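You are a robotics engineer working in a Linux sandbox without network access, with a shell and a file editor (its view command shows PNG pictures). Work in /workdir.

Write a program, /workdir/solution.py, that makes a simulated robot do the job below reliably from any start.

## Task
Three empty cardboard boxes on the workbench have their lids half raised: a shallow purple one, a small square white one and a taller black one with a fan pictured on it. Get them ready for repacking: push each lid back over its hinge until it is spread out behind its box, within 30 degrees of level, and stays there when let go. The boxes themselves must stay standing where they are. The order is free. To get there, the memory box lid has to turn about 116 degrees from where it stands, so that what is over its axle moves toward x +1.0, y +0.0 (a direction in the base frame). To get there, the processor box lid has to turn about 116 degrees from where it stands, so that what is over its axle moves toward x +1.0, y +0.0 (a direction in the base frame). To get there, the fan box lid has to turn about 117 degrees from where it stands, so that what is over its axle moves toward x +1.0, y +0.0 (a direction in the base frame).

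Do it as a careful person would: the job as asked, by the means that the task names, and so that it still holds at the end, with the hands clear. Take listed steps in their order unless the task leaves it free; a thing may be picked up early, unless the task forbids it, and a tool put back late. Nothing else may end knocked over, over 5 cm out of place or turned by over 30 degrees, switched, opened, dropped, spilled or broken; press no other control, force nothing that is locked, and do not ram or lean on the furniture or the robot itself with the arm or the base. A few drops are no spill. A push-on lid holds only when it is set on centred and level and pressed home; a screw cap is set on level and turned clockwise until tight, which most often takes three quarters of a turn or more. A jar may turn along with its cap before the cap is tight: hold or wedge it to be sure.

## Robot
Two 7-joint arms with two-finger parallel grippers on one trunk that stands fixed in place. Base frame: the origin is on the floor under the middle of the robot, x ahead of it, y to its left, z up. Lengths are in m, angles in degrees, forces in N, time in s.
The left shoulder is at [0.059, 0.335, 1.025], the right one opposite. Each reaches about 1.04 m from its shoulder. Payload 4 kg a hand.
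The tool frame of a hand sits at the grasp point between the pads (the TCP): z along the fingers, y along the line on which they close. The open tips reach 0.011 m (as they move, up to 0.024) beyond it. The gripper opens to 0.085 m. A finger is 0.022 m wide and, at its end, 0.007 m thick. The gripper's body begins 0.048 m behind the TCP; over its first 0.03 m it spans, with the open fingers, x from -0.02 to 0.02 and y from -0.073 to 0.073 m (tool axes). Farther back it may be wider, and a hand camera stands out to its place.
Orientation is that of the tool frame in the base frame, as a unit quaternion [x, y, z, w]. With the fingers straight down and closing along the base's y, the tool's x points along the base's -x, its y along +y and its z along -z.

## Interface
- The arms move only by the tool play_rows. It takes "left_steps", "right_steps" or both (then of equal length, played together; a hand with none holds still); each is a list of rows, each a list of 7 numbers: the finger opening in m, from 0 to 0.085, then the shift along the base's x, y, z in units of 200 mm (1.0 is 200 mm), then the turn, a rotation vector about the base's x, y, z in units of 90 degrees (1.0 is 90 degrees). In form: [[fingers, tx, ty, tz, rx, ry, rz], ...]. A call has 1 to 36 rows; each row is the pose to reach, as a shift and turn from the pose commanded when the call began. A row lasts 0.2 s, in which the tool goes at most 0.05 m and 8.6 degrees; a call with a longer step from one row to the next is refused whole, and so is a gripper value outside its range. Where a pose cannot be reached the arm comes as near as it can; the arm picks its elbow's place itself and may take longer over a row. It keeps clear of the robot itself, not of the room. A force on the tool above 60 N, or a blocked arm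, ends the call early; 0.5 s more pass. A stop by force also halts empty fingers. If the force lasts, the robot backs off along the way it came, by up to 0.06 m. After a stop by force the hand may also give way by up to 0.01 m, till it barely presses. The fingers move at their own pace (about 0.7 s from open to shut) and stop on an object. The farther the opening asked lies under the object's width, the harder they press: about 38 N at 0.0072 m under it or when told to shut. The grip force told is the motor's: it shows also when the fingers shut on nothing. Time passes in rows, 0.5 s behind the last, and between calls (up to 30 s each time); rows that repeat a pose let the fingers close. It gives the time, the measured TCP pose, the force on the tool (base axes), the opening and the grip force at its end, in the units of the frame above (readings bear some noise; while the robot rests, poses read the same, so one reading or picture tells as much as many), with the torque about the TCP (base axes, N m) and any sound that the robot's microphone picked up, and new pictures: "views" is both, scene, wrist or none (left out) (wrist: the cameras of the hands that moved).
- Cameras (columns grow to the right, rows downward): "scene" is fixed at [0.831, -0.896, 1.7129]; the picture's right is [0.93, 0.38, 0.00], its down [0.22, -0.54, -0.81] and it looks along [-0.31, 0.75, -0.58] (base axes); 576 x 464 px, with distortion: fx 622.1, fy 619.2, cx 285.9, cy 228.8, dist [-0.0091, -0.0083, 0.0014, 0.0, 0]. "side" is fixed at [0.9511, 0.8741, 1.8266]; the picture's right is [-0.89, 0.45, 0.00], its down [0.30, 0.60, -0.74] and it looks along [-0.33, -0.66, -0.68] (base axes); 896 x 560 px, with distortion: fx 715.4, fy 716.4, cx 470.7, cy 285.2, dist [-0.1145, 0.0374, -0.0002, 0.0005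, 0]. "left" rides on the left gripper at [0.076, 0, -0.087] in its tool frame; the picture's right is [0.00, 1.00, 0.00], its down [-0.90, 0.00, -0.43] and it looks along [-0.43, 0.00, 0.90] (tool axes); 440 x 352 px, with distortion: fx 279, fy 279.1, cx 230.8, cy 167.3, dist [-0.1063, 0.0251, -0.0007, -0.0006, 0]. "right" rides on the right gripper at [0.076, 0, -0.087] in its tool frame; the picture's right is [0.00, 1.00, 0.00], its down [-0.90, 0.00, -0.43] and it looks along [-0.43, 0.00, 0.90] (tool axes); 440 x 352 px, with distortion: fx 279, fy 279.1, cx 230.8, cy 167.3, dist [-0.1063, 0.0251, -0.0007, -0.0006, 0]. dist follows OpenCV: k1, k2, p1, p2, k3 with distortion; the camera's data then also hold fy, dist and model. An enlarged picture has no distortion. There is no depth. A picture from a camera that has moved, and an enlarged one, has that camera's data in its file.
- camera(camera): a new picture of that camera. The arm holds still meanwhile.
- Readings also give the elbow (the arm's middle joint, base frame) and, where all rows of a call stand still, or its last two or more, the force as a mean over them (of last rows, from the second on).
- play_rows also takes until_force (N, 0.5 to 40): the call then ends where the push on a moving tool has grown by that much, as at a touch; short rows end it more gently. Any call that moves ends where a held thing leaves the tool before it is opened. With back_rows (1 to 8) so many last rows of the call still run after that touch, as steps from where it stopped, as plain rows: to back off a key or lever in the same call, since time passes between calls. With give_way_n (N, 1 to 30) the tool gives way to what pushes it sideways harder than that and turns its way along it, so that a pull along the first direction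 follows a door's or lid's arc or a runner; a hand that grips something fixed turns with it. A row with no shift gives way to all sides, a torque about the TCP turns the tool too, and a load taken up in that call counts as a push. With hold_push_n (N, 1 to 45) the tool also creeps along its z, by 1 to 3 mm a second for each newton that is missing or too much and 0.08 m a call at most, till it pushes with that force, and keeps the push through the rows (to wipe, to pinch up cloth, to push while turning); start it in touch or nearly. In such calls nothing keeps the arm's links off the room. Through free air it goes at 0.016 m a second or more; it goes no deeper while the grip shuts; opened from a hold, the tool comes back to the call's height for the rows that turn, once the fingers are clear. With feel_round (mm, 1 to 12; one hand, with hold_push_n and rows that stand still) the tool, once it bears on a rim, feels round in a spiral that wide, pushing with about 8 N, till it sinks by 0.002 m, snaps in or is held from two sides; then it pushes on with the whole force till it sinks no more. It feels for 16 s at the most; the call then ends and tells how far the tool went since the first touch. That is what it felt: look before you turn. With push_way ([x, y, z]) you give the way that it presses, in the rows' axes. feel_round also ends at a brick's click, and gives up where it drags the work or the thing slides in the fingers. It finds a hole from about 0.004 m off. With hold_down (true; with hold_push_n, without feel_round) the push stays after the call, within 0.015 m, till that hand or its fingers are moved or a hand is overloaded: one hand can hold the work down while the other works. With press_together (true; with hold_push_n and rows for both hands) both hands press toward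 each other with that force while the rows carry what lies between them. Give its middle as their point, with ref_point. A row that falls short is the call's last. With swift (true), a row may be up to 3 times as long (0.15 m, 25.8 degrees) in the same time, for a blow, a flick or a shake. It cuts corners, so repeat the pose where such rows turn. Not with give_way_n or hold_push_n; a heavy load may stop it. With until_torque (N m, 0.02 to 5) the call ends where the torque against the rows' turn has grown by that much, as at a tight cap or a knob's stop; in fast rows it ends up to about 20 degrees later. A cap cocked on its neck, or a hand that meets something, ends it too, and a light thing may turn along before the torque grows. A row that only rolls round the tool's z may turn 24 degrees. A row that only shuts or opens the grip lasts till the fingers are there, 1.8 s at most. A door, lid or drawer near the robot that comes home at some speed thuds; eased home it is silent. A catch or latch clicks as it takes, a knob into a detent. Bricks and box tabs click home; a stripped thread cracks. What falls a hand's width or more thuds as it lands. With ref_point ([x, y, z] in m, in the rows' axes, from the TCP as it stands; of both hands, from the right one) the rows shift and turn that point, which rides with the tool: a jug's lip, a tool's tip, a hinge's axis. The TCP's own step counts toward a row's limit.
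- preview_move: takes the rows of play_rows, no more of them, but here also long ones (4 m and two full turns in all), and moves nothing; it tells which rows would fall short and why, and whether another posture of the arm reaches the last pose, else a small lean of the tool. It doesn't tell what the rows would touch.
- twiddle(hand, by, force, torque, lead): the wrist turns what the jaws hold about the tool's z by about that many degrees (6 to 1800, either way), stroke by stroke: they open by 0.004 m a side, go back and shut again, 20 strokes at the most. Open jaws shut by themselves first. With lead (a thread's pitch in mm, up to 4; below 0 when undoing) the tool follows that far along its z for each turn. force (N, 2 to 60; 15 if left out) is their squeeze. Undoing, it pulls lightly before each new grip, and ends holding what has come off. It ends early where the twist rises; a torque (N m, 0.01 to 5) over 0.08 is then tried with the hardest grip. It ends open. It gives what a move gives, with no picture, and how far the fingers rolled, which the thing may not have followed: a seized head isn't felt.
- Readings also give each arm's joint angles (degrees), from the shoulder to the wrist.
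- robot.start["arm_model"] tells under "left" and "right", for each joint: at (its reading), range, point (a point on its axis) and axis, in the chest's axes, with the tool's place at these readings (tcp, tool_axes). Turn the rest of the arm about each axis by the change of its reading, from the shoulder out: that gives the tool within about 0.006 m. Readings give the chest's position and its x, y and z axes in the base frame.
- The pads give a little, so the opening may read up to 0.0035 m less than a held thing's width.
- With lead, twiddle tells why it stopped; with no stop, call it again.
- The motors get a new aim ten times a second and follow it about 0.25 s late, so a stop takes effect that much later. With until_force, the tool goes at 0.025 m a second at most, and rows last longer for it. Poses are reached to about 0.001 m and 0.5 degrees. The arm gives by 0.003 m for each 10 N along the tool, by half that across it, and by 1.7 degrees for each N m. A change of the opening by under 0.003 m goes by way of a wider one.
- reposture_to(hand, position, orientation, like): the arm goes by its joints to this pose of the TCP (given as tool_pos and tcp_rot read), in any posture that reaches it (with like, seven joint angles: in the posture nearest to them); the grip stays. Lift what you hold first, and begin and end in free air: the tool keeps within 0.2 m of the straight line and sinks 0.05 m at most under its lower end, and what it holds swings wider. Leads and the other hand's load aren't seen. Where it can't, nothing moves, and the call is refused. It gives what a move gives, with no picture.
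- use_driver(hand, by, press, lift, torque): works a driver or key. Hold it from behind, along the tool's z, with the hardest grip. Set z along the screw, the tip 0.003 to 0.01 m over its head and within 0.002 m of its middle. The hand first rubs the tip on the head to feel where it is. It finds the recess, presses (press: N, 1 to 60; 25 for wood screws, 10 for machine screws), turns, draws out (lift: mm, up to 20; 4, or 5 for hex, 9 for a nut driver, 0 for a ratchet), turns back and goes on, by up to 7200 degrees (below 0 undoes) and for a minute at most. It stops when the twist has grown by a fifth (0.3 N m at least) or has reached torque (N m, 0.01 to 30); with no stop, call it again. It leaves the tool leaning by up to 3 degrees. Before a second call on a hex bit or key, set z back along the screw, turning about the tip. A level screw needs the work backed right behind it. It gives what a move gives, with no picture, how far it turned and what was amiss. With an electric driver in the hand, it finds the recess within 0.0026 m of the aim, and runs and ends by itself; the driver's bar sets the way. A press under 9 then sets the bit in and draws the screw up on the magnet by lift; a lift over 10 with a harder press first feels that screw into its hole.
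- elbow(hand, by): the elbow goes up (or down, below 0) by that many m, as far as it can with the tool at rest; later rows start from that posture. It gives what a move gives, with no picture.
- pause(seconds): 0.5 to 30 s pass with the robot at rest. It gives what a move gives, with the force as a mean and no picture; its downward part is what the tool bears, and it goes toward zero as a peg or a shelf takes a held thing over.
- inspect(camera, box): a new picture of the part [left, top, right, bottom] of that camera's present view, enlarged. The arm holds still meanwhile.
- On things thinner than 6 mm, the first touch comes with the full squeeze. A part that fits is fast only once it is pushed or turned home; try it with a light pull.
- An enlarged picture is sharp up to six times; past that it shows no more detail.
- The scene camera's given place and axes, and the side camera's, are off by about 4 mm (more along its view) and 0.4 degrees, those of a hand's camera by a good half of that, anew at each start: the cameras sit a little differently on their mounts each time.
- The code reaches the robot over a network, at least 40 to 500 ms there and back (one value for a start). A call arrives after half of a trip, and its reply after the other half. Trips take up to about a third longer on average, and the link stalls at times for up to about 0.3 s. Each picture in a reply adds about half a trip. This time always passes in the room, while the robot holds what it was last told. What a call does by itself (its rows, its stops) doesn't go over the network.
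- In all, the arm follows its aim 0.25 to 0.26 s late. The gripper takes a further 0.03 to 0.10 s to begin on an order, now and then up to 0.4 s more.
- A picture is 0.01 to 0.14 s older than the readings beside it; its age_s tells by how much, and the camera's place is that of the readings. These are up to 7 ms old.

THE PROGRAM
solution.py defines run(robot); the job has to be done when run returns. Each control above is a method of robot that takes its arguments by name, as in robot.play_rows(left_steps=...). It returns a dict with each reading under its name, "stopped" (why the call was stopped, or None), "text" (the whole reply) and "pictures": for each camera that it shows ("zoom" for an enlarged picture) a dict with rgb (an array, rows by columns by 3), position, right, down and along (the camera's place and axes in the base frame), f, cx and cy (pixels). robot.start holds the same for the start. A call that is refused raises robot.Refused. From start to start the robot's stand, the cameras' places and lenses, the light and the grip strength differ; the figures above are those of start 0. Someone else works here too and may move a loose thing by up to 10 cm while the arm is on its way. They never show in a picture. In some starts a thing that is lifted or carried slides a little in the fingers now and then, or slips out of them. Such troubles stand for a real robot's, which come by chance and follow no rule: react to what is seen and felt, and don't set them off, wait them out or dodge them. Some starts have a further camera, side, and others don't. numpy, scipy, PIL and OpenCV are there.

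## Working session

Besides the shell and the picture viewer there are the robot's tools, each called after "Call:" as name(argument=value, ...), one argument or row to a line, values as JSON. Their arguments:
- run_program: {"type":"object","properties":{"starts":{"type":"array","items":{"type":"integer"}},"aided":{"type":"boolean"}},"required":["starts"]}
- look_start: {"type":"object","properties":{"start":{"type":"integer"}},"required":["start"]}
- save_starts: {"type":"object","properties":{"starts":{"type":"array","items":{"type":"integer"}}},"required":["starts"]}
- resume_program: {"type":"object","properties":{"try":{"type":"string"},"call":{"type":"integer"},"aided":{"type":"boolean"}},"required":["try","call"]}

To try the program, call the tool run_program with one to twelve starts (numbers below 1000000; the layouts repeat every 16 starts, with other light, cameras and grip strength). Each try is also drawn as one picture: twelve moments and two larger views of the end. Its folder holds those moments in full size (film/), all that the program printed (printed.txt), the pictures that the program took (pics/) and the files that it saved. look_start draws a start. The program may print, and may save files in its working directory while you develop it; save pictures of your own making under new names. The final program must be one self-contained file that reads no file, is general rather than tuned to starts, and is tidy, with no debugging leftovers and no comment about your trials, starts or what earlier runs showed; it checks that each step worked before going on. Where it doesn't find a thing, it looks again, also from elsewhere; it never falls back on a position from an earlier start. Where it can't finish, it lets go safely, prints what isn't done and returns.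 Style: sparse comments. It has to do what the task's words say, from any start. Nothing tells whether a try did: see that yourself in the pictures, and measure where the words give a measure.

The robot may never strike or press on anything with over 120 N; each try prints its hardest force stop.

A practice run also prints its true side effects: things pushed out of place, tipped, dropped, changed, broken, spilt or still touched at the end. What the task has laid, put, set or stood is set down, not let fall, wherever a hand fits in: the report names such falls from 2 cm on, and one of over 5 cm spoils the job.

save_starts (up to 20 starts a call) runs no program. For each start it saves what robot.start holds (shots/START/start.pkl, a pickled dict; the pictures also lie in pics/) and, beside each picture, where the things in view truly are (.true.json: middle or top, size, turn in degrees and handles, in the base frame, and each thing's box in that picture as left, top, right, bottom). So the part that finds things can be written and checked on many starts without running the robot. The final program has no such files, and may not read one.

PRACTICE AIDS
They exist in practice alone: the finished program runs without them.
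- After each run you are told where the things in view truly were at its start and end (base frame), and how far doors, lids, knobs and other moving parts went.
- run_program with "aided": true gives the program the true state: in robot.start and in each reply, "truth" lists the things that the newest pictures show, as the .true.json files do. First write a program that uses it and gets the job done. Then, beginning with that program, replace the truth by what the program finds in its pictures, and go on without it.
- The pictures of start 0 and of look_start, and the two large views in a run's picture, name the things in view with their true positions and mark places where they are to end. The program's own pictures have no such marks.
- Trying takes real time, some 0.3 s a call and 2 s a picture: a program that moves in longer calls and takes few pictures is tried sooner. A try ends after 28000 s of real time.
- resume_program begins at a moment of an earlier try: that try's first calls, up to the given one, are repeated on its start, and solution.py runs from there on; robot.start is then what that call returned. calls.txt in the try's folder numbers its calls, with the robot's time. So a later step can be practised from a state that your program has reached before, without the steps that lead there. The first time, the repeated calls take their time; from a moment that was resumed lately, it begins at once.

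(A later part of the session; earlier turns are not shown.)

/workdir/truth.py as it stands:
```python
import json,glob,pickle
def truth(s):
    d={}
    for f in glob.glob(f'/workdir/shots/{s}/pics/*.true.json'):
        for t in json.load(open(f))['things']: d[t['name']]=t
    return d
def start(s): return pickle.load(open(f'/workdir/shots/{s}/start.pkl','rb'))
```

View /workdir/m_scene.png

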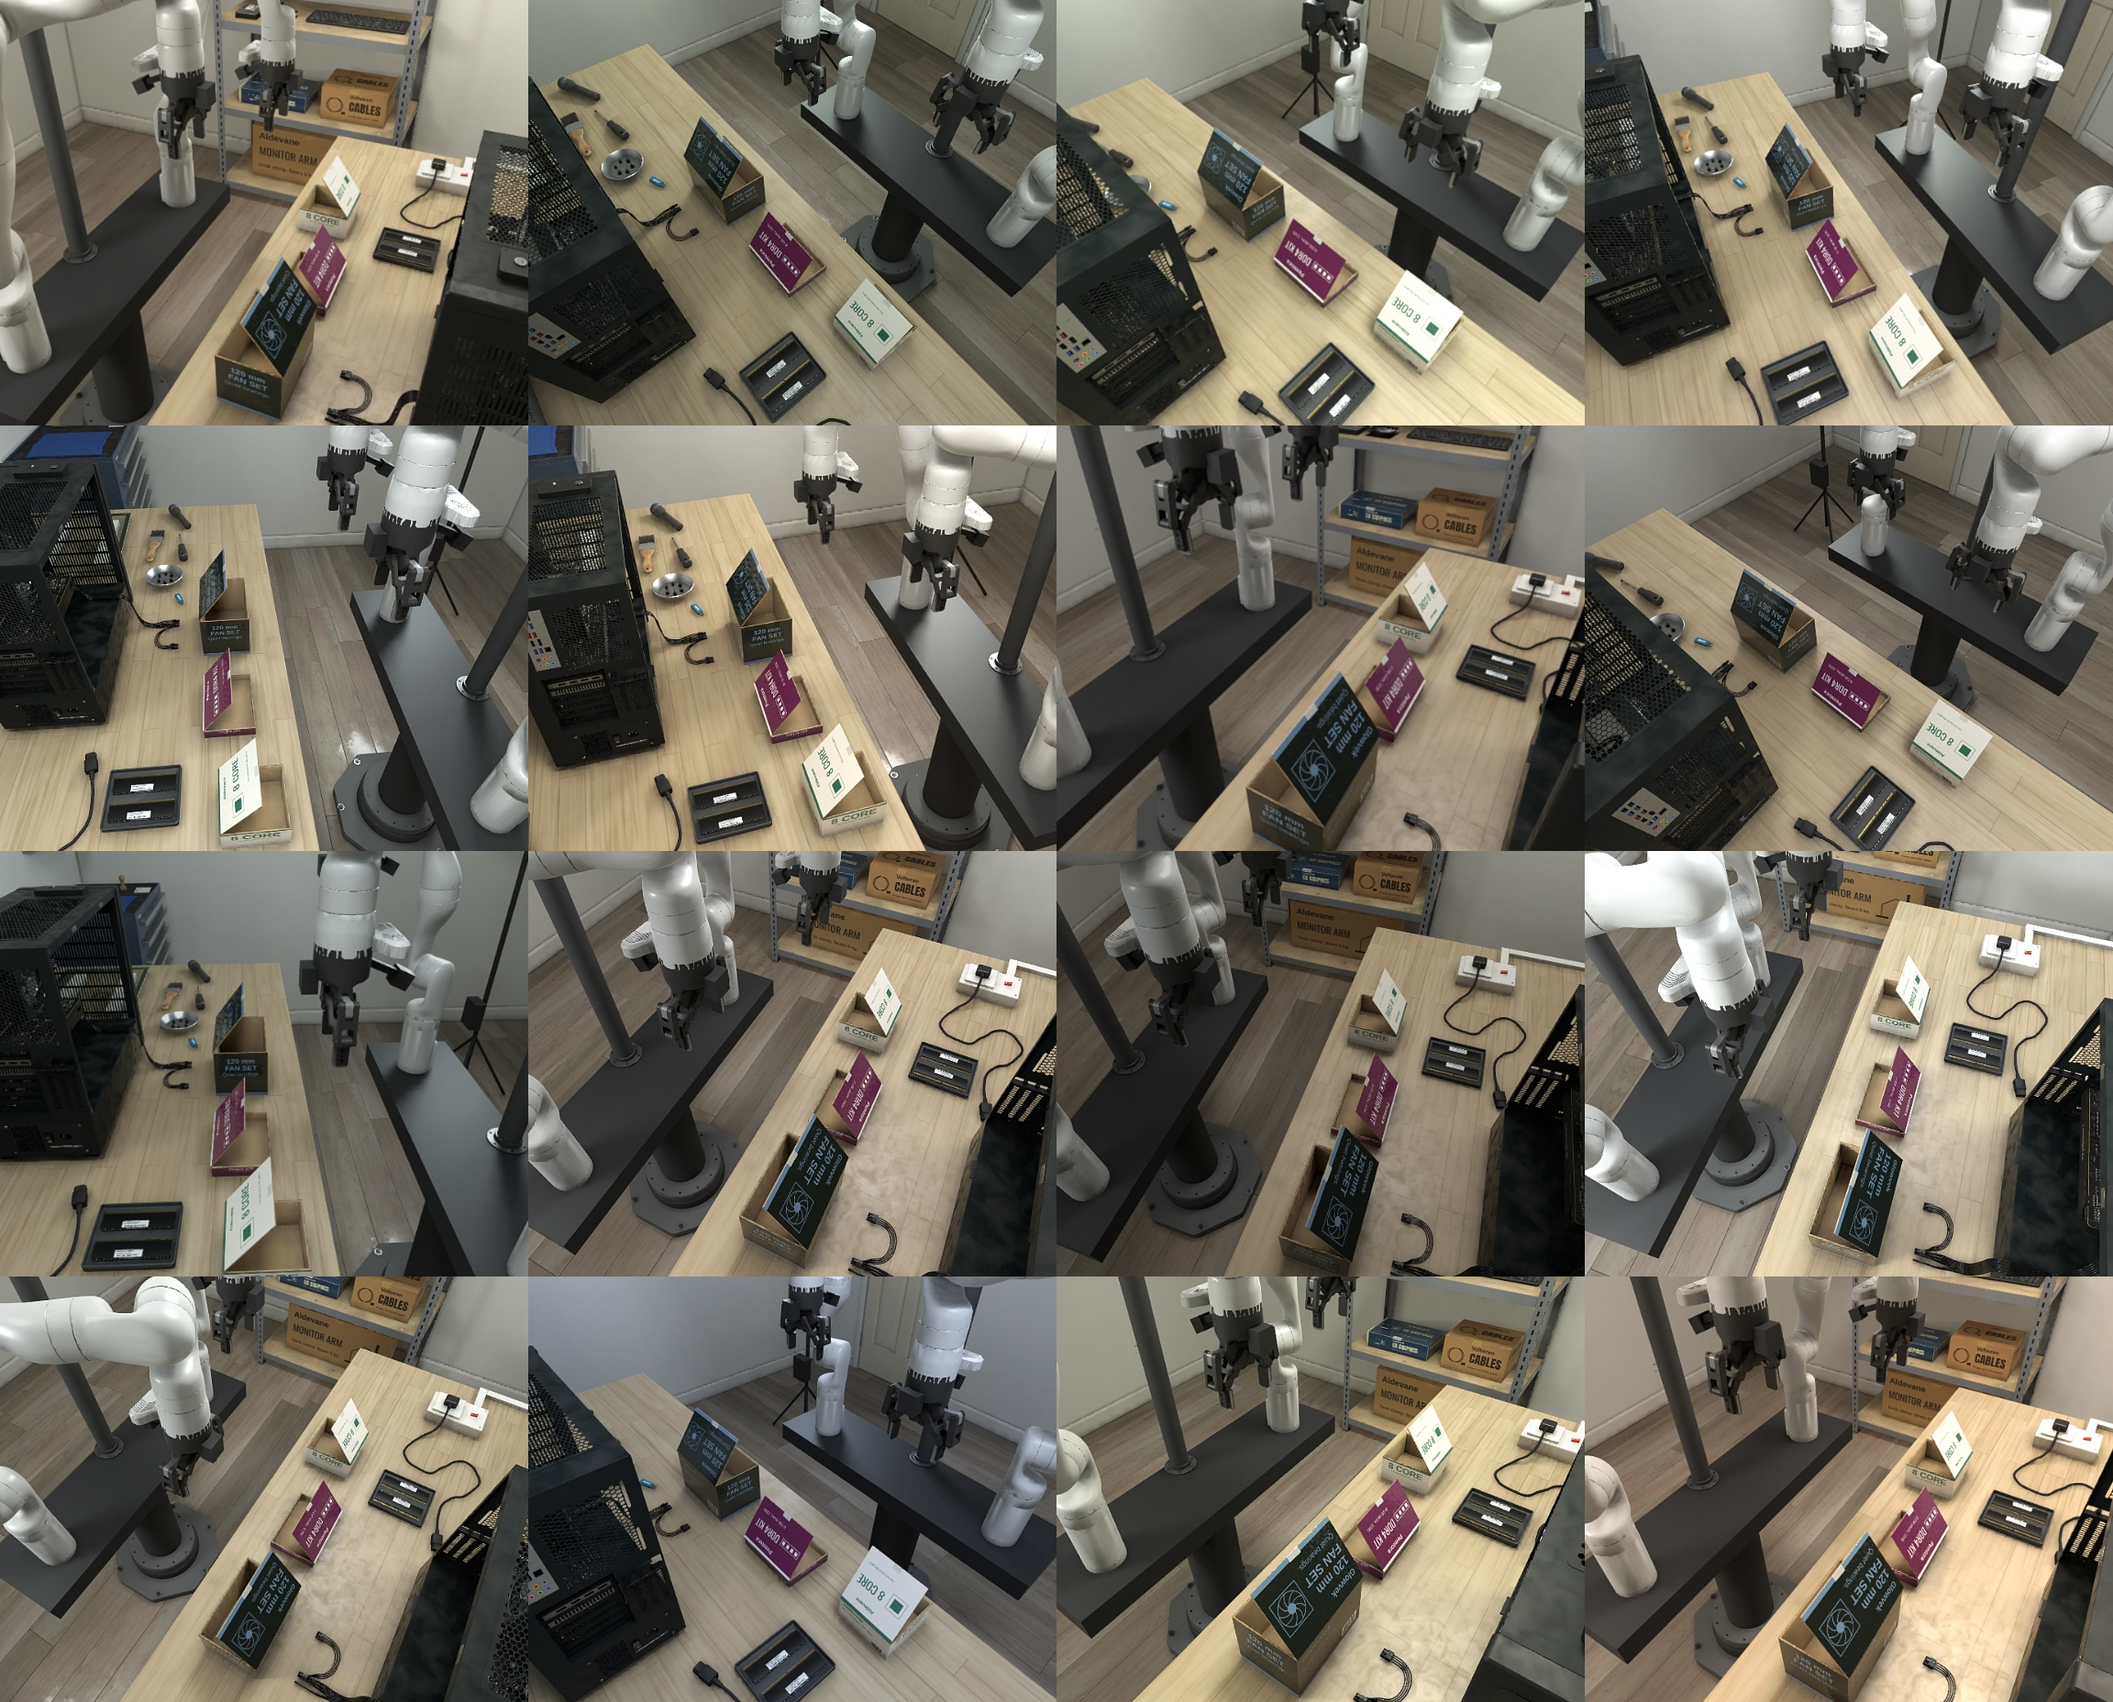

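View /workdir/m_left.png

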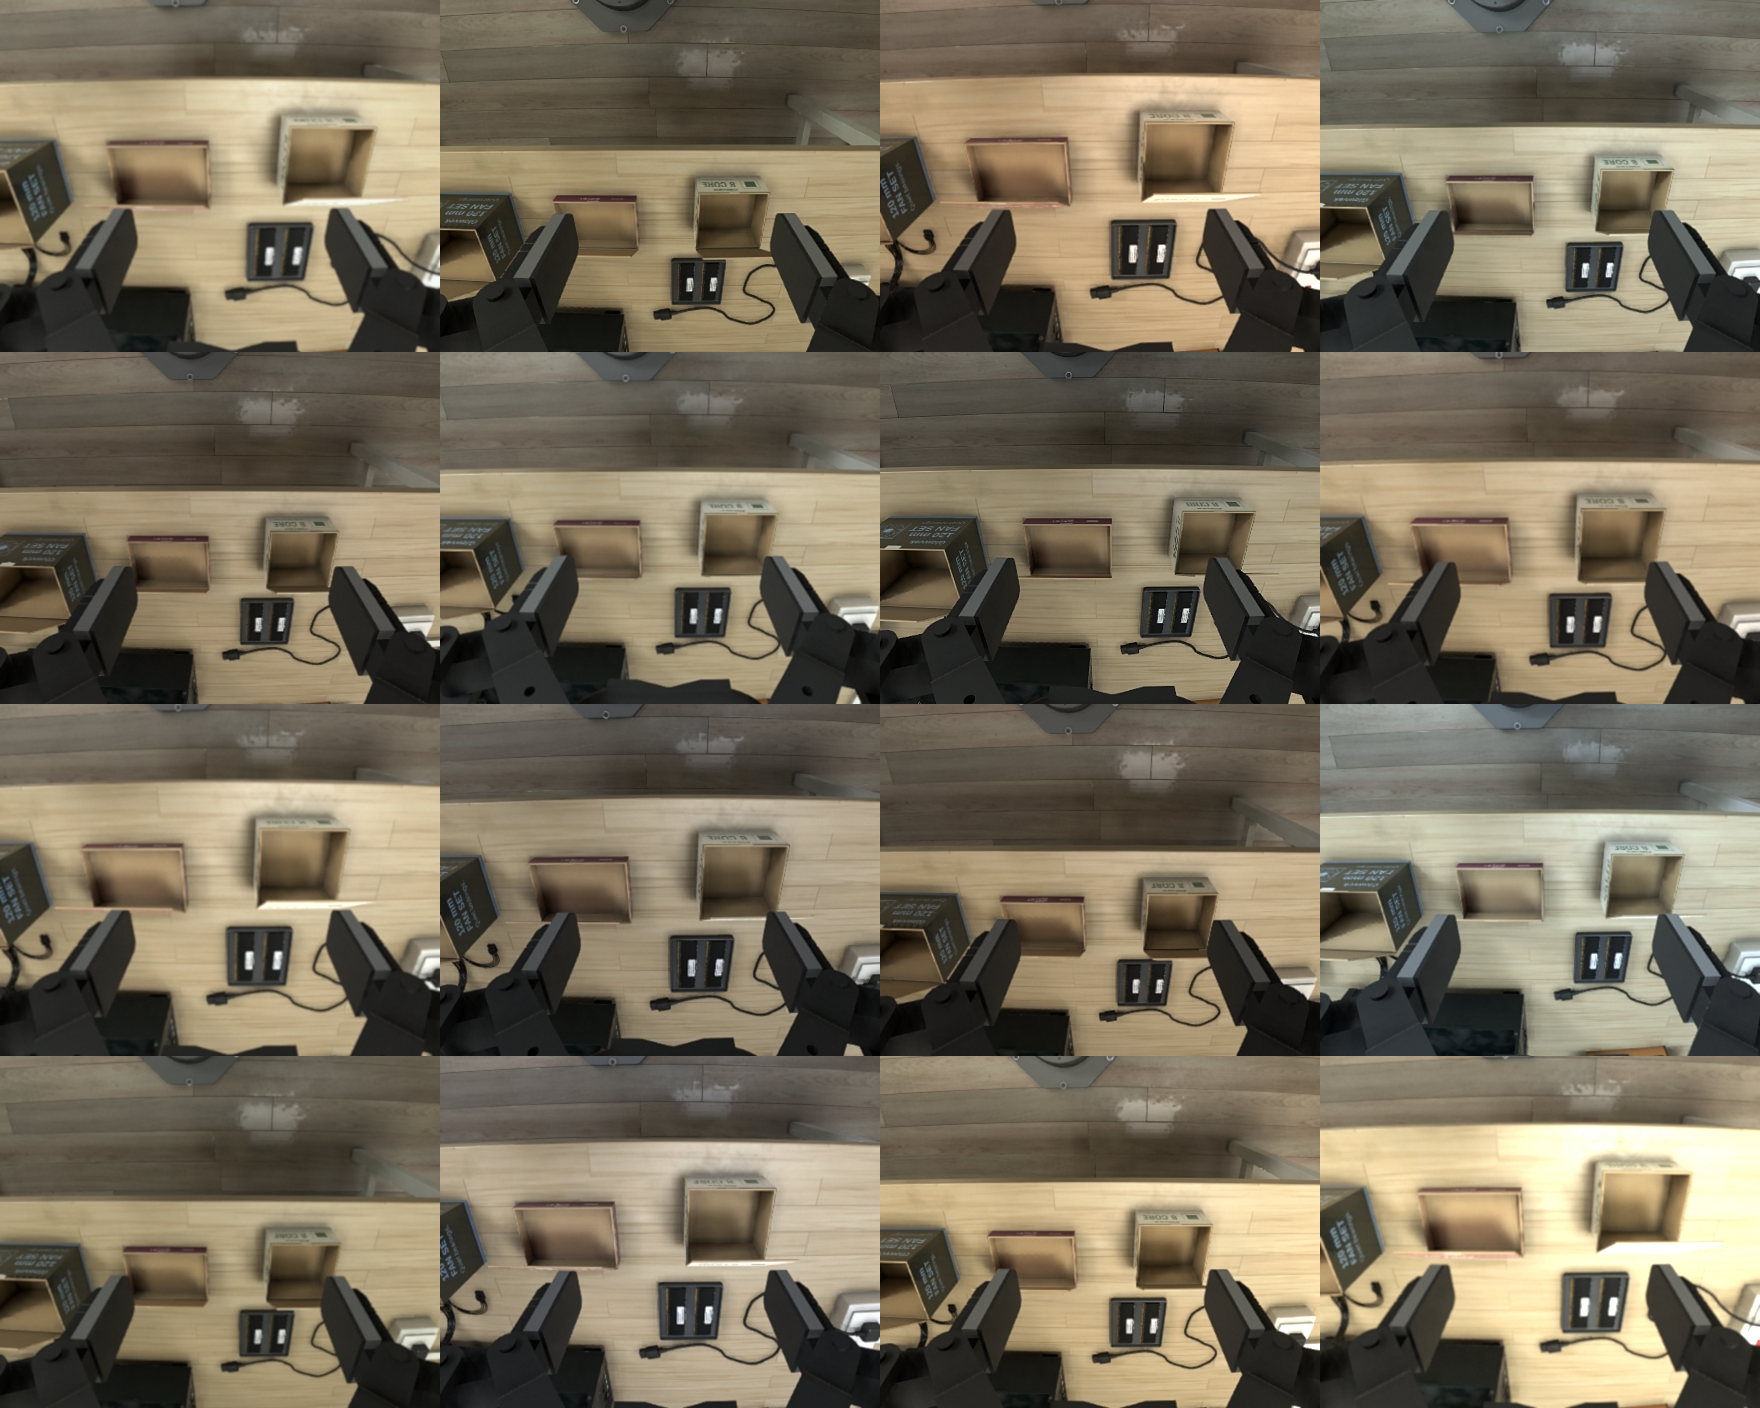

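Call:
save_starts(
  starts=[16,17,18,19,20,21,22,23,24,25,26,27,28,29,30,31,1000,1001,1002,1003],
)

```text
shots/16: start.pkl, pics/000_scene.true.json, pics/000_right.true.json, pics/000_left.true.json, pics/000_side.true.json
shots/17: start.pkl, pics/000_scene.true.json, pics/000_right.true.json, pics/000_left.true.json, pics/000_side.true.json
shots/18: start.pkl, pics/000_scene.true.json, pics/000_right.true.json, pics/000_left.true.json, pics/000_side.true.json
shots/19: start.pkl, pics/000_scene.true.json, pics/000_right.true.json, pics/000_left.true.json, pics/000_side.true.json
shots/20: start.pkl, pics/000_scene.true.json, pics/000_right.true.json, pics/000_left.true.json, pics/000_side.true.json
shots/21: start.pkl, pics/000_scene.true.json, pics/000_right.true.json, pics/000_left.true.json, pics/000_side.true.json
shots/22: start.pkl, pics/000_scene.true.json, pics/000_right.true.json, pics/000_left.true.json, pics/000_side.true.json
shots/23: start.pkl, pics/000_scene.true.json, pics/000_right.true.json, pics/000_left.true.json, pics/000_side.true.json
shots/24: start.pkl, pics/000_scene.true.json, pics/000_right.true.json, pics/000_left.true.json, pics/000_side.true.json
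shots/25: start.pkl, pics/000_scene.true.json, pics/000_right.true.json, pics/000_left.true.json, pics/000_side.true.json
shots/26: start.pkl, pics/000_scene.true.json, pics/000_right.true.json, pics/000_left.true.json, pics/000_side.true.json
shots/27: start.pkl, pics/000_scene.true.json, pics/000_right.true.json, pics/000_left.true.json, pics/000_side.true.json
shots/28: start.pkl, pics/000_scene.true.json, pics/000_right.true.json, pics/000_left.true.json, pics/000_side.true.json
shots/29: start.pkl, pics/000_scene.true.json, pics/000_right.true.json, pics/000_left.true.json, pics/000_side.true.json
shots/30: start.pkl, pics/000_scene.true.json, pics/000_right.true.json, pics/000_left.true.json, pics/000_side.true.json
shots/31: start.pkl, pics/000_scene.true.json, pics/000_right.true.json, pics/000_left.true.json, pics/000_side.true.json
shots/1000: start.pkl, pics/000_scene.true.json, pics/000_right.true.json, pics/000_left.true.json, pics/000_side.true.json
shots/1001: start.pkl, pics/000_scene.true.json, pics/000_right.true.json, pics/000_left.true.json, pics/000_side.true.json
shots/1002: start.pkl, pics/000_scene.true.json, pics/000_right.true.json, pics/000_left.true.json, pics/000_side.true.json
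shots/1003: start.pkl, pics/000_scene.true.json, pics/000_right.true.json, pics/000_left.true.json, pics/000_side.true.json
```

```bash
cd /workdir; python -c "
from truth import *
for s in list(range(16,32))+[1000,1001,1002,1003]:
    d=truth(s); st=start(s)
    print(s,list(st['pictures']),[ (d[n+' box lid']['pivot'],d[n+' box lid']['axis'][0],d[n+' box lid']['now']) for n in ['memory','processor','fan']], st['pictures']['left']['f'])
"
python -c "
from PIL import Image
a=Image.open('shots/15/pics/000_scene.png').crop((180,120,520,464)).resize((1020,1032),Image.LANCZOS)
b=Image.open('shots/0/pics/000_side.png').crop((320,160,660,504+0)).resize((1020,1032),Image.LANCZOS)
M=Image.new('RGB',(2040,1032));M.paste(a,(0,0));M.paste(b,(1020,0));M.save('z.png')"
```

```text
16 ['scene', 'right', 'left', 'side'] [([0.62, 0.08, 0.807], 0.0, 54.2), ([0.585, 0.35, 0.847], 0.0, 53.9), ([0.625, -0.2, 0.907], 0.0, 53.0)] 279.0
17 ['scene', 'right', 'left', 'side'] [([0.67, 0.03, 0.807], 0.0, 54.2), ([0.635, 0.3, 0.847], 0.0, 53.9), ([0.675, -0.25, 0.907], 0.0, 53.0)] 279.0
18 ['scene', 'right', 'left', 'side'] [([0.62, 0.03, 0.807], 0.0, 54.2), ([0.585, 0.3, 0.847], 0.0, 53.9), ([0.625, -0.25, 0.907], 0.0, 53.0)] 279.0
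19 ['scene', 'right', 'left', 'side'] [([0.62, 0.08, 0.807], 0.0, 54.2), ([0.585, 0.35, 0.847], 0.0, 53.9), ([0.625, -0.2, 0.907], 0.0, 53.0)] 279.0
20 ['scene', 'right', 'left', 'side'] [([0.67, 0.03, 0.807], 0.0, 54.2), ([0.635, 0.3, 0.847], 0.0, 53.9), ([0.675, -0.25, 0.907], 0.0, 53.0)] 279.0
21 ['scene', 'right', 'left', 'side'] [([0.62, 0.03, 0.807], 0.0, 54.2), ([0.585, 0.3, 0.847], 0.0, 53.9), ([0.625, -0.25, 0.907], 0.0, 53.0)] 279.0
22 ['scene', 'right', 'left', 'side'] [([0.62, 0.08, 0.807], 0.0, 54.2), ([0.585, 0.35, 0.847], 0.0, 53.9), ([0.625, -0.2, 0.907], 0.0, 53.0)] 279.0
23 ['scene', 'right', 'left', 'side'] [([0.67, 0.03, 0.807], 0.0, 54.2), ([0.635, 0.3, 0.847], 0.0, 53.9), ([0.675, -0.25, 0.907], 0.0, 53.0)] 279.0
24 ['scene', 'right', 'left', 'side'] [([0.62, 0.03, 0.807], 0.0, 54.2), ([0.585, 0.3, 0.847], 0.0, 53.9), ([0.625, -0.25, 0.907], 0.0, 53.0)] 279.0
25 ['scene', 'right', 'left', 'side'] [([0.62, 0.08, 0.807], 0.0, 54.2), ([0.585, 0.35, 0.847], 0.0, 53.9), ([0.625, -0.2, 0.907], 0.0, 53.0)] 279.0
26 ['scene', 'right', 'left', 'side'] [([0.67, 0.03, 0.807], 0.0, 54.2), ([0.635, 0.3, 0.847], 0.0, 53.9), ([0.675, -0.25, 0.907], 0.0, 53.0)] 279.0
27 ['scene', 'right', 'left', 'side'] [([0.62, 0.03, 0.807], 0.0, 54.2), ([0.585, 0.3, 0.847], 0.0, 53.9), ([0.625, -0.25, 0.907], 0.0, 53.0)] 279.0
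28 ['scene', 'right', 'left', 'side'] [([0.67, 0.03, 0.807], 0.0, 54.2), ([0.635, 0.3, 0.847], 0.0, 53.9), ([0.675, -0.25, 0.907], 0.0, 53.0)] 279.0
29 ['scene', 'right', 'left', 'side'] [([0.62, 0.03, 0.807], 0.0, 54.2), ([0.585, 0.3, 0.847], 0.0, 53.9), ([0.625, -0.25, 0.907], 0.0, 53.0)] 279.0
30 ['scene', 'right', 'left', 'side'] [([0.62, 0.03, 0.807], 0.0, 54.2), ([0.585, 0.3, 0.847], 0.0, 53.9), ([0.625, -0.25, 0.907], 0.0, 53.0)] 279.0
31 ['scene', 'right', 'left', 'side'] [([0.62, 0.03, 0.807], 0.0, 54.2), ([0.585, 0.3, 0.847], 0.0, 53.9), ([0.625, -0.25, 0.907], 0.0, 53.0)] 279.0
1000 ['scene', 'right', 'left', 'side'] [([0.62, 0.03, 0.807], 0.0, 54.2), ([0.585, 0.3, 0.847], 0.0, 53.9), ([0.625, -0.25, 0.907], 0.0, 53.0)] 279.0
1001 ['scene', 'right', 'left', 'side'] [([0.62, 0.08, 0.807], 0.0, 54.2), ([0.585, 0.35, 0.847], 0.0, 53.9), ([0.625, -0.2, 0.907], 0.0, 53.0)] 279.0
1002 ['scene', 'right', 'left', 'side'] [([0.67, 0.03, 0.807], 0.0, 54.2), ([0.635, 0.3, 0.847], 0.0, 53.9), ([0.675, -0.25, 0.907], 0.0, 53.0)] 279.0
1003 ['scene', 'right', 'left', 'side'] [([0.62, 0.03, 0.807], 0.0, 54.2), ([0.585, 0.3, 0.847], 0.0, 53.9), ([0.625, -0.25, 0.907], 0.0, 53.0)] 279.0
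```

View /workdir/z.png

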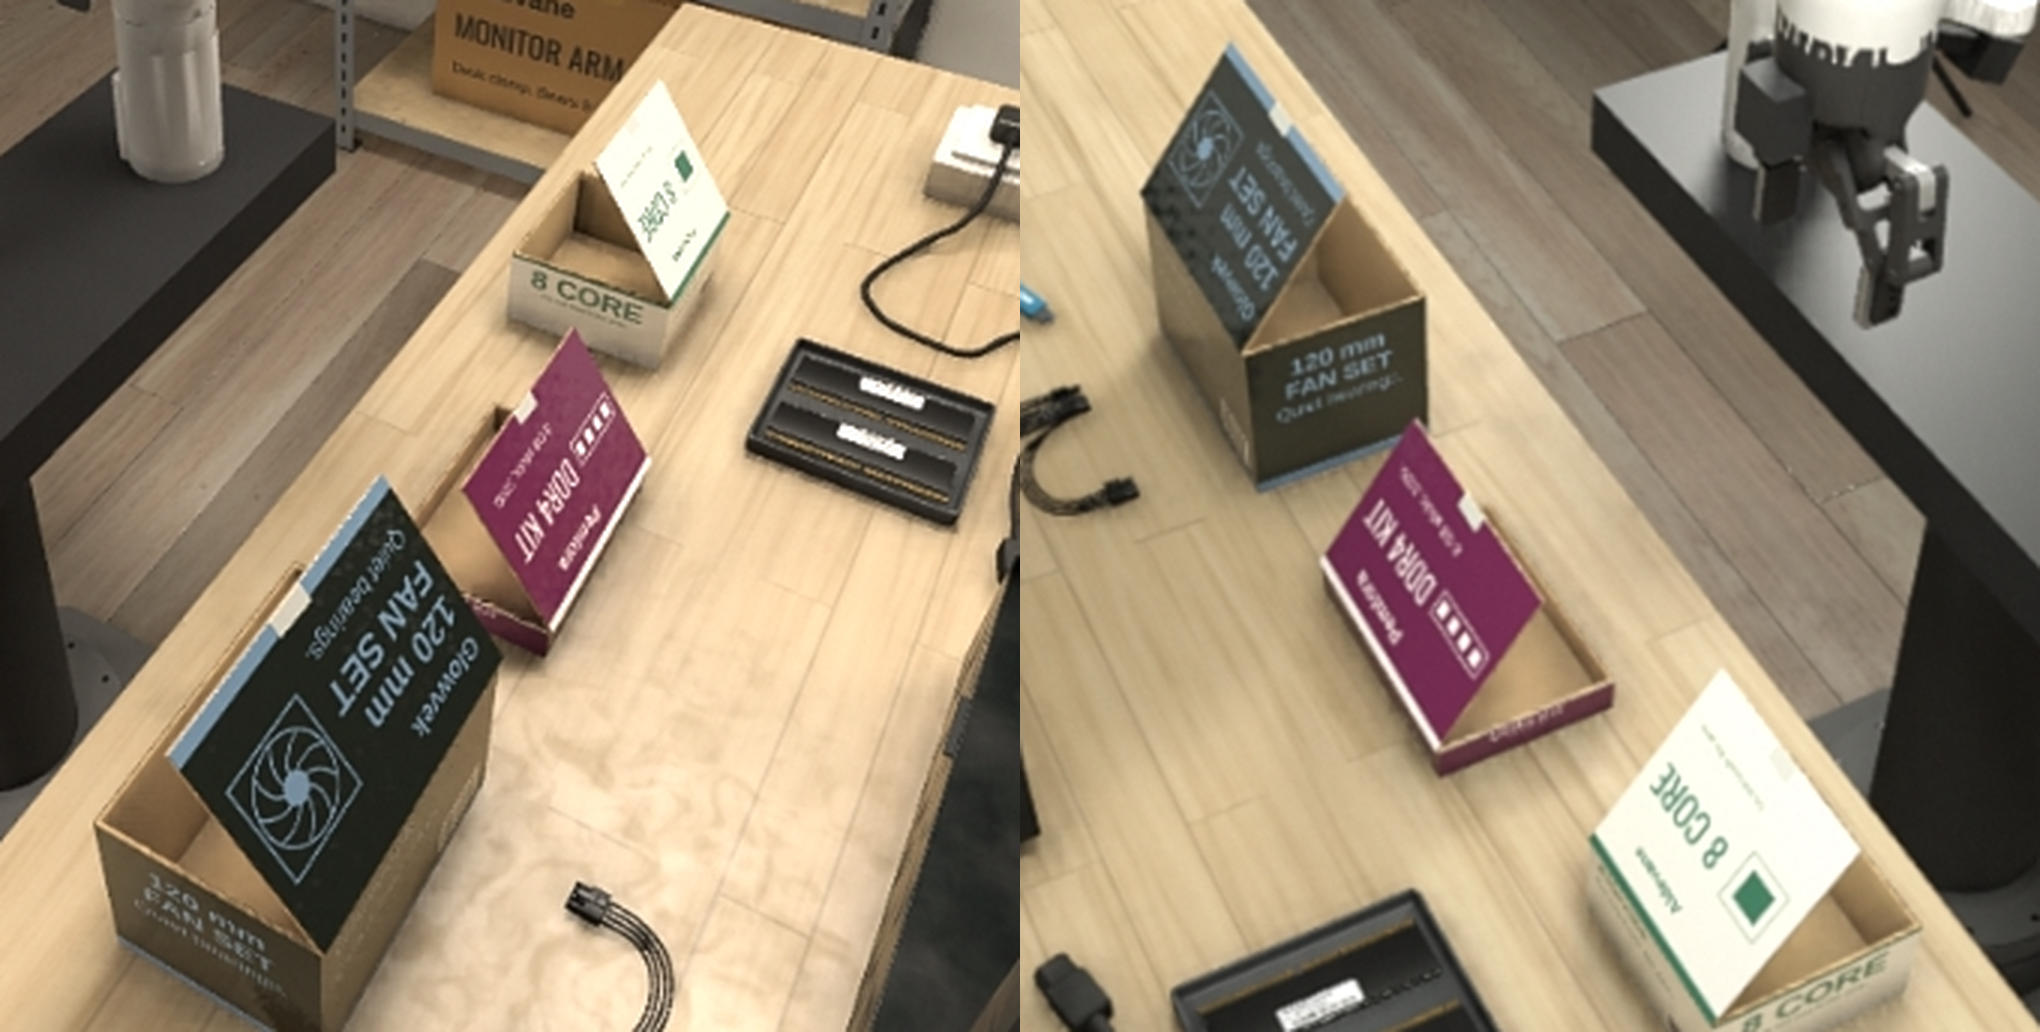

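```bash
cd /workdir; cat > solution.py <<'E'
import numpy as np
from scipy.spatial.transform import Rotation as Rot

TIP=0.024
def tool_rot(tilt,yaw=0.0):
    return Rot.from_euler('z',yaw,degrees=True)*Rot.from_euler('y',180-tilt,degrees=True)

class R:
    def __init__(s,robot):
        s.r=robot; s.last=robot.start; s.truth={}
        s.upd(robot.start)
    def upd(s,o):
        s.last=o
        for t in o.get('truth',[]) if not isinstance(o.get('truth'),dict) else o['truth']['things']: s.truth[t['name']]=t
    def pose(s,h): return np.array(s.last[h+'_tool_pos']),Rot.from_quat(s.last[h+'_tcp_rot'])
    def path(s,h,way,grip=0.0,step=0.04,turn=7.5,**kw):
        p,q=s.pose(h); pts=[]
        for p1,q1 in way:
            rv=(q1*q.inv()).as_rotvec()
            n=int(max(1,np.ceil(np.linalg.norm(p1-p)/step),np.ceil(np.degrees(np.linalg.norm(rv))/turn)))
            for k in range(1,n+1): pts.append((p+(p1-p)*k/n,Rot.from_rotvec(rv*k/n)*q))
            p,q=p1,q1
        while pts:
            p0,q0=s.pose(h); ch,pts=pts[:36],pts[36:]
            rows=[[grip,*((p-p0)/0.2),*((q*q0.inv()).as_rotvec(degrees=True)/90)] for p,q in ch]
            o=s.r.play_rows(**{h+'_steps':[[float(x) for x in r] for r in rows]},**kw); s.upd(o)
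            if o['stopped']: print('STOP',o['stopped']); break
        return o

def run(robot):
    r=R(robot)
    print(type(robot.start.get('truth')))
    for name,h,L in [('fan','right',0.13),('processor','left',0.13),('memory','left',0.12)]:
        piv=np.array(r.truth[name+' box lid']['pivot'])
        def at(th,rad,tilt,off=0):
            t=np.radians(th); q=tool_rot(tilt)
            d=np.array([-np.cos(t),0,np.sin(t)]); n=np.array([-np.sin(t),0,-np.cos(t)])
            phi=np.radians(tilt+th-90)
            tip=piv+rad*d+n*(0.011*abs(np.cos(phi))+off)
            return tip-q.apply([0,0,TIP]),q
        def rep(tag):
            b=r.truth.get(name+' box',{}); l=r.truth[name+' box lid']
            print(name,tag,'lid',l['now'],l['pivot'],'box',b.get('centre'),b.get('tilt'),b.get('yaw'),'F',r.last[h+'_contact_force'],r.last[h+'_tool_pos'],r.last[h+'_joint angles'])
        p,q=at(54,L+0.06,45,0.015)
        r.path(h,[(np.array([p[0],p[1],1.13]),q),(p,q)],views='both'); rep('pre')
        r.path(h,[at(54,L-0.025,45,0.015)],step=0.02,views='scene'); rep('in')
        prev=54
        for th in [70,90,110,130,150,160,168]:
            way=[at(t,L-0.025,np.interp(t,[54,110,170],[45,30,20])) for t in np.linspace(prev,th,6)[1:]]
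            r.path(h,way,views='scene'); rep(th); prev=th
        r.path(h,[at(168,L-0.025,20,0.06)],step=0.01,views='scene'); rep('off')
        p,q=r.pose(h)
        r.path(h,[(np.array([p[0]-0.1,p[1],1.1]),q),(np.array([0.42,0.25 if h=='left' else -0.3,1.15]),tool_rot(0))],views='both'); rep('away')
    r.upd(robot.pause(seconds=10))
E
```

```text
(no output)
```

Call:
run_program(
  starts=[0],
  aided=true,
)

```text
start 0: the program ran to its end; ended at 75 s after 34 calls; force stops 0; side effects: none; picture: runs/003_start0/film.png
truly, at the start (base frame, m): memory box lid middle [0.586, 0.08, 0.857], turned to 54.2 degrees (shut 0.0, open 170.0); processor box lid middle [0.548, 0.35, 0.9], turned to 53.9 degrees (shut 0.0, open 170.0); fan box lid middle [0.587, -0.2, 0.96], turned to 53.0 degrees (shut 0.0, open 170.0); processor box middle [0.52, 0.35, 0.813], turned -90.0 degrees; memory box middle [0.56, 0.08, 0.793], turned -90.0 degrees; fan box middle [0.56, -0.2, 0.843], turned -90.0 degrees
truly, at the end (base frame, m): memory box lid middle [0.679, 0.08, 0.816], turned to 170.0 degrees (shut 0.0, open 170.0); processor box lid middle [0.649, 0.35, 0.857], turned to 170.0 degrees (shut 0.0, open 170.0); fan box lid middle [0.689, -0.2, 0.917], turned to 170.0 degrees (shut 0.0, open 170.0); fan box middle [0.56, -0.2, 0.843], turned -90.0 degrees; processor box middle [0.52, 0.35, 0.813], turned -90.0 degrees; memory box middle [0.56, 0.08, 0.793], turned -90.0 degrees
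truly, parts that move: memory box lid turns from 0 (shut) to 170 (open) degrees: 54.2 at the start, 54.2 to 170 on the way, 170 at the end; processor box lid turns from 0 (shut) to 170 (open) degrees: 53.9 at the start, 53.9 to 170 on the way, 170 at the end; fan box lid turns from 0 (shut) to 170 (open) degrees: 53 at the start, 53 to 170 on the way, 170 at the end; six-pin plug latch turns from 0 (shut) to 14 (open) degrees: -0 at the start, -0 to -0 on the way, -0 at the end; spare plug latch turns from 0 (shut) to 14 (open) degrees: -0 at the start, -0 to -0 on the way, -0 at the end; power supply switch turns from -12 (shut) to 12 (open) degrees: -12 at the start, -12 to -12 on the way, -12 at the end
, 0.9219] [-22.1, 36.0, -31.4, 91.1, 31.3, 36.8, 157.5]
processor 160 lid 170.0 [0.585, 0.35, 0.847] box [0.52, 0.35, 0.813] 0 -90.0 F [-0.3, 0.1, 0.4] [0.6766, 0.3502, 0.9068] [-21.3, 39.0, -31.2, 88.3, 31.4, 38.0, 158.0]
processor 168 lid 170.0 [0.585, 0.35, 0.847] box [0.52, 0.35, 0.813] 0 -90.0 F [0.4, -0.5, -0.8] [0.6779, 0.3504, 0.8928] [-20.1, 41.0, -30.5, 86.4, 31.8, 40.1, 157.9]
processor off lid 170.0 [0.585, 0.35, 0.847] box [0.52, 0.35, 0.813] 0 -90.0 F [0.9, 0.3, 0.1] [0.667, 0.3501, 0.9517] [-22.9, 36.2, -34.5, 84.2, 28.2, 47.0, 161.0]
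processor away lid 170.0 [0.585, 0.35, 0.847] box [0.52, 0.35, 0.813] 0 -90.0 F [0.3, -0.5, 0.9] [0.4157, 0.2477, 1.1502] [-24.9, 11.1, -47.7, 78.7, 8.5, 93.7, 158.4]
memory pre lid 54.2 [0.62, 0.08, 0.807] box [0.56, 0.08, 0.793] 0 -90.0 F [-0.7, 1.1, 0.7] [0.4788, 0.0798, 0.9567] [24.4, 21.7, -33.9, 123.6, 86.2, 46.2, 56.9]
memory in lid 54.2 [0.62, 0.08, 0.807] box [0.56, 0.08, 0.793] 0 -90.0 F [0.1, -0.7, 0.5] [0.5274, 0.0801, 0.8839] [23.8, 34.6, -28.9, 122.4, 104.4, 46.3, 43.3]
memory 70 lid 70.8 [0.62, 0.08, 0.807] box [0.56, 0.08, 0.793] 0 -90.0 F [0.2, -0.5, 0.1] [0.5631, 0.0809, 0.9099] [18.7, 32.0, -28.9, 113.6, 89.9, 39.0, 64.2]
memory 90 lid 89.8 [0.62, 0.08, 0.807] box [0.56, 0.08, 0.793] 0 -90.0 F [0.2, 0.3, -0.2] [0.5966, 0.0808, 0.9213] [12.7, 34.0, -32.5, 103.5, 73.4, 39.0, 86.7]
memory 110 lid 110.6 [0.62, 0.08, 0.807] box [0.56, 0.08, 0.793] 0 -90.0 F [0.3, -0.4, 0.4] [0.635, 0.0795, 0.9188] [8.1, 40.0, -37.4, 90.9, 61.6, 45.2, 104.7]
memory 130 lid 130.7 [0.62, 0.08, 0.807] box [0.56, 0.08, 0.793] 0 -90.0 F [-0.6, -1.0, -0.6] [0.6654, 0.0806, 0.9053] [6.5, 45.3, -39.0, 82.7, 57.9, 48.6, 113.0]
memory 150 lid 170.0 [0.62, 0.08, 0.807] box [0.56, 0.08, 0.793] 0 -90.0 F [-0.5, -0.1, 0.6] [0.6938, 0.0803, 0.8774] [6.8, 51.6, -39.2, 74.5, 56.0, 51.9, 119.0]
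memory 160 lid 170.0 [0.62, 0.08, 0.807] box [0.56, 0.08, 0.793] 0 -90.0 F [-0.2, -0.6, -0.6] [0.6995, 0.0796, 0.8615] [6.3, 54.1, -39.9, 71.9, 54.7, 52.6, 121.4]
memory 168 lid 170.0 [0.62, 0.08, 0.807] box [0.56, 0.08, 0.793] 0 -90.0 F [-1.0, -0.2, 0.3] [0.7047, 0.0802, 0.8506] [6.9, 56.1, -39.7, 69.2, 54.1, 54.2, 122.7]
memory off lid 170.0 [0.62, 0.08, 0.807] box [0.56, 0.08, 0.793] 0 -90.0 F [0.6, 1.0, -0.1] [0.6911, 0.0793, 0.9089] [6.0, 51.2, -42.4, 68.3, 50.4, 59.5, 126.0]
memory away lid 170.0 [0.62, 0.08, 0.807] box [0.56, 0.08, 0.793] 0 -90.0 F [-0.1, 0.4, 0.3] [0.4214, 0.2508, 1.1505] [-33.0, 15.2, -61.0, 77.6, 13.2, 94.9, 154.2]
```

```bash
cd /workdir; cat runs/003_start0/printed.txt | cut -c1-150; ls runs/003_start0 runs/003_start0/pics | head -30
```

```text
<class 'list'>
fan pre lid 53.0 [0.625, -0.2, 0.907] box [0.56, -0.2, 0.843] 0 -90.0 F [-0.8, 0.1, -0.6] [0.4783, -0.2005, 1.0644] [25.0, -4.3, -7.1, 124.9, 50.2, 28
fan in lid 53.0 [0.625, -0.2, 0.907] box [0.56, -0.2, 0.843] 0 -90.0 F [-0.1, -0.2, 0.4] [0.5214, -0.1988, 0.9934] [24.0, 8.4, -4.6, 128.2, 84.1, 20.2
fan 70 lid 70.0 [0.625, -0.2, 0.907] box [0.56, -0.2, 0.843] 0 -90.0 F [0.0, -0.2, 0.1] [0.5639, -0.2001, 1.0196] [14.3, 10.6, -10.5, 115.8, 50.9, 22.
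fan 90 lid 90.1 [0.625, -0.2, 0.907] box [0.56, -0.2, 0.843] 0 -90.0 F [-0.8, 0.4, -0.2] [0.6024, -0.1996, 1.0305] [5.1, 16.2, -18.3, 102.3, 32.6, 32.
fan 110 lid 110.2 [0.625, -0.2, 0.907] box [0.56, -0.2, 0.843] 0 -90.0 F [-0.2, 0.4, -0.4] [0.6424, -0.2, 1.0285] [0.5, 23.7, -23.7, 90.0, 29.2, 42.5,
fan 130 lid 139.4 [0.625, -0.2, 0.907] box [0.56, -0.2, 0.843] 0 -90.0 F [0.9, 0.5, 0.1] [0.6791, -0.2017, 1.0121] [-0.1, 30.9, -24.5, 80.3, 27.8, 48.
fan 150 lid 170.0 [0.625, -0.2, 0.907] box [0.56, -0.2, 0.843] 0 -90.0 F [-0.5, -0.2, 0.0] [0.7054, -0.1988, 0.9835] [0.9, 37.4, -24.2, 73.3, 27.8, 51
fan 160 lid 170.0 [0.625, -0.2, 0.907] box [0.56, -0.2, 0.843] 0 -90.0 F [-0.5, -1.2, 0.0] [0.7138, -0.2, 0.9652] [0.6, 40.3, -24.4, 70.9, 27.4, 52.7,
fan 168 lid 170.0 [0.625, -0.2, 0.907] box [0.56, -0.2, 0.843] 0 -90.0 F [0.3, 0.0, 0.8] [0.7202, -0.1993, 0.9527] [1.4, 42.8, -24.2, 67.9, 27.5, 54.9
fan off lid 170.0 [0.625, -0.2, 0.907] box [0.56, -0.2, 0.843] 0 -90.0 F [0.1, -0.1, -0.4] [0.7067, -0.2008, 1.0121] [0.3, 38.7, -26.2, 64.7, 25.4, 62
fan away lid 170.0 [0.625, -0.2, 0.907] box [0.56, -0.2, 0.843] 0 -90.0 F [-1.1, -0.8, 0.4] [0.4222, -0.3023, 1.1496] [-21.1, 8.5, -30.3, 79.4, 4.1, 9
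processor pre lid 53.9 [0.585, 0.35, 0.847] box [0.52, 0.35, 0.813] 0 -90.0 F [-0.1, 0.4, -0.8] [0.4344, 0.3492, 1.0027] [18.6, -11.0, 21.9, 144.1, 30
processor in lid 53.9 [0.585, 0.35, 0.847] box [0.52, 0.35, 0.813] 0 -90.0 F [0.2, 0.1, 0.7] [0.4859, 0.3509, 0.9308] [-1.1, 11.0, 5.9, 145.1, 15.7, -
processor 70 lid 71.5 [0.585, 0.35, 0.847] box [0.52, 0.35, 0.813] 0 -90.0 F [-0.5, 1.6, -0.2] [0.5261, 0.351, 0.9621] [-13.2, 9.4, -9.9, 131.4, 27.6,
processor 90 lid 88.9 [0.585, 0.35, 0.847] box [0.52, 0.35, 0.813] 0 -90.0 F [0.2, 0.2, -0.6] [0.5601, 0.3497, 0.974] [-31.1, 14.9, -32.9, 119.2, 29.4
processor 110 lid 110.3 [0.585, 0.35, 0.847] box [0.52, 0.35, 0.813] 0 -90.0 F [0.4, 0.3, 0.6] [0.6028, 0.3493, 0.9681] [-28.8, 22.8, -34.4, 106.5, 28
processor 130 lid 133.1 [0.585, 0.35, 0.847] box [0.52, 0.35, 0.813] 0 -90.0 F [-0.1, -0.1, 0.5] [0.6375, 0.349, 0.9508] [-24.7, 29.2, -32.5, 98.4, 30
processor 150 lid 170.0 [0.585, 0.35, 0.847] box [0.52, 0.35, 0.813] 0 -90.0 F [0.0, -0.6, -0.2] [0.6651, 0.3509, 0.9219] [-22.1, 36.0, -31.4, 91.1, 3
processor 160 lid 170.0 [0.585, 0.35, 0.847] box [0.52, 0.35, 0.813] 0 -90.0 F [-0.3, 0.1, 0.4] [0.6766, 0.3502, 0.9068] [-21.3, 39.0, -31.2, 88.3, 31
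processor 168 lid 170.0 [0.585, 0.35, 0.847] box [0.52, 0.35, 0.813] 0 -90.0 F [0.4, -0.5, -0.8] [0.6779, 0.3504, 0.8928] [-20.1, 41.0, -30.5, 86.4, 3
processor off lid 170.0 [0.585, 0.35, 0.847] box [0.52, 0.35, 0.813] 0 -90.0 F [0.9, 0.3, 0.1] [0.667, 0.3501, 0.9517] [-22.9, 36.2, -34.5, 84.2, 28.2
processor away lid 170.0 [0.585, 0.35, 0.847] box [0.52, 0.35, 0.813] 0 -90.0 F [0.3, -0.5, 0.9] [0.4157, 0.2477, 1.1502] [-24.9, 11.1, -47.7, 78.7, 8
memory pre lid 54.2 [0.62, 0.08, 0.807] box [0.56, 0.08, 0.793] 0 -90.0 F [-0.7, 1.1, 0.7] [0.4788, 0.0798, 0.9567] [24.4, 21.7, -33.9, 123.6, 86.2, 4
memory in lid 54.2 [0.62, 0.08, 0.807] box [0.56, 0.08, 0.793] 0 -90.0 F [0.1, -0.7, 0.5] [0.5274, 0.0801, 0.8839] [23.8, 34.6, -28.9, 122.4, 104.4, 4
memory 70 lid 70.8 [0.62, 0.08, 0.807] box [0.56, 0.08, 0.793] 0 -90.0 F [0.2, -0.5, 0.1] [0.5631, 0.0809, 0.9099] [18.7, 32.0, -28.9, 113.6, 89.9, 39
memory 90 lid 89.8 [0.62, 0.08, 0.807] box [0.56, 0.08, 0.793] 0 -90.0 F [0.2, 0.3, -0.2] [0.5966, 0.0808, 0.9213] [12.7, 34.0, -32.5, 103.5, 73.4, 39
memory 110 lid 110.6 [0.62, 0.08, 0.807] box [0.56, 0.08, 0.793] 0 -90.0 F [0.3, -0.4, 0.4] [0.635, 0.0795, 0.9188] [8.1, 40.0, -37.4, 90.9, 61.6, 45.
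memory 130 lid 130.7 [0.62, 0.08, 0.807] box [0.56, 0.08, 0.793] 0 -90.0 F [-0.6, -1.0, -0.6] [0.6654, 0.0806, 0.9053] [6.5, 45.3, -39.0, 82.7, 57.9, 
memory 150 lid 170.0 [0.62, 0.08, 0.807] box [0.56, 0.08, 0.793] 0 -90.0 F [-0.5, -0.1, 0.6] [0.6938, 0.0803, 0.8774] [6.8, 51.6, -39.2, 74.5, 56.0, 5
memory 160 lid 170.0 [0.62, 0.08, 0.807] box [0.56, 0.08, 0.793] 0 -90.0 F [-0.2, -0.6, -0.6] [0.6995, 0.0796, 0.8615] [6.3, 54.1, -39.9, 71.9, 54.7, 
memory 168 lid 170.0 [0.62, 0.08, 0.807] box [0.56, 0.08, 0.793] 0 -90.0 F [-1.0, -0.2, 0.3] [0.7047, 0.0802, 0.8506] [6.9, 56.1, -39.7, 69.2, 54.1, 5
memory off lid 170.0 [0.62, 0.08, 0.807] box [0.56, 0.08, 0.793] 0 -90.0 F [0.6, 1.0, -0.1] [0.6911, 0.0793, 0.9089] [6.0, 51.2, -42.4, 68.3, 50.4, 59
memory away lid 170.0 [0.62, 0.08, 0.807] box [0.56, 0.08, 0.793] 0 -90.0 F [-0.1, 0.4, 0.3] [0.4214, 0.2508, 1.1505] [-33.0, 15.2, -61.0, 77.6, 13.2,
runs/003_start0:
calls.txt
film
film.png
pics
printed.txt
solution.py

runs/003_start0/pics:
000_left.json
000_left.png
000_right.json
000_right.png
000_scene.json
000_scene.png
000_side.json
000_side.png
001_right.json
001_right.png
001_scene.json
001_scene.png
002_scene.json
002_scene.png
003_scene.json
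003_scene.png
004_scene.json
004_scene.png
005_scene.json
005_scene.png
006_scene.json
```

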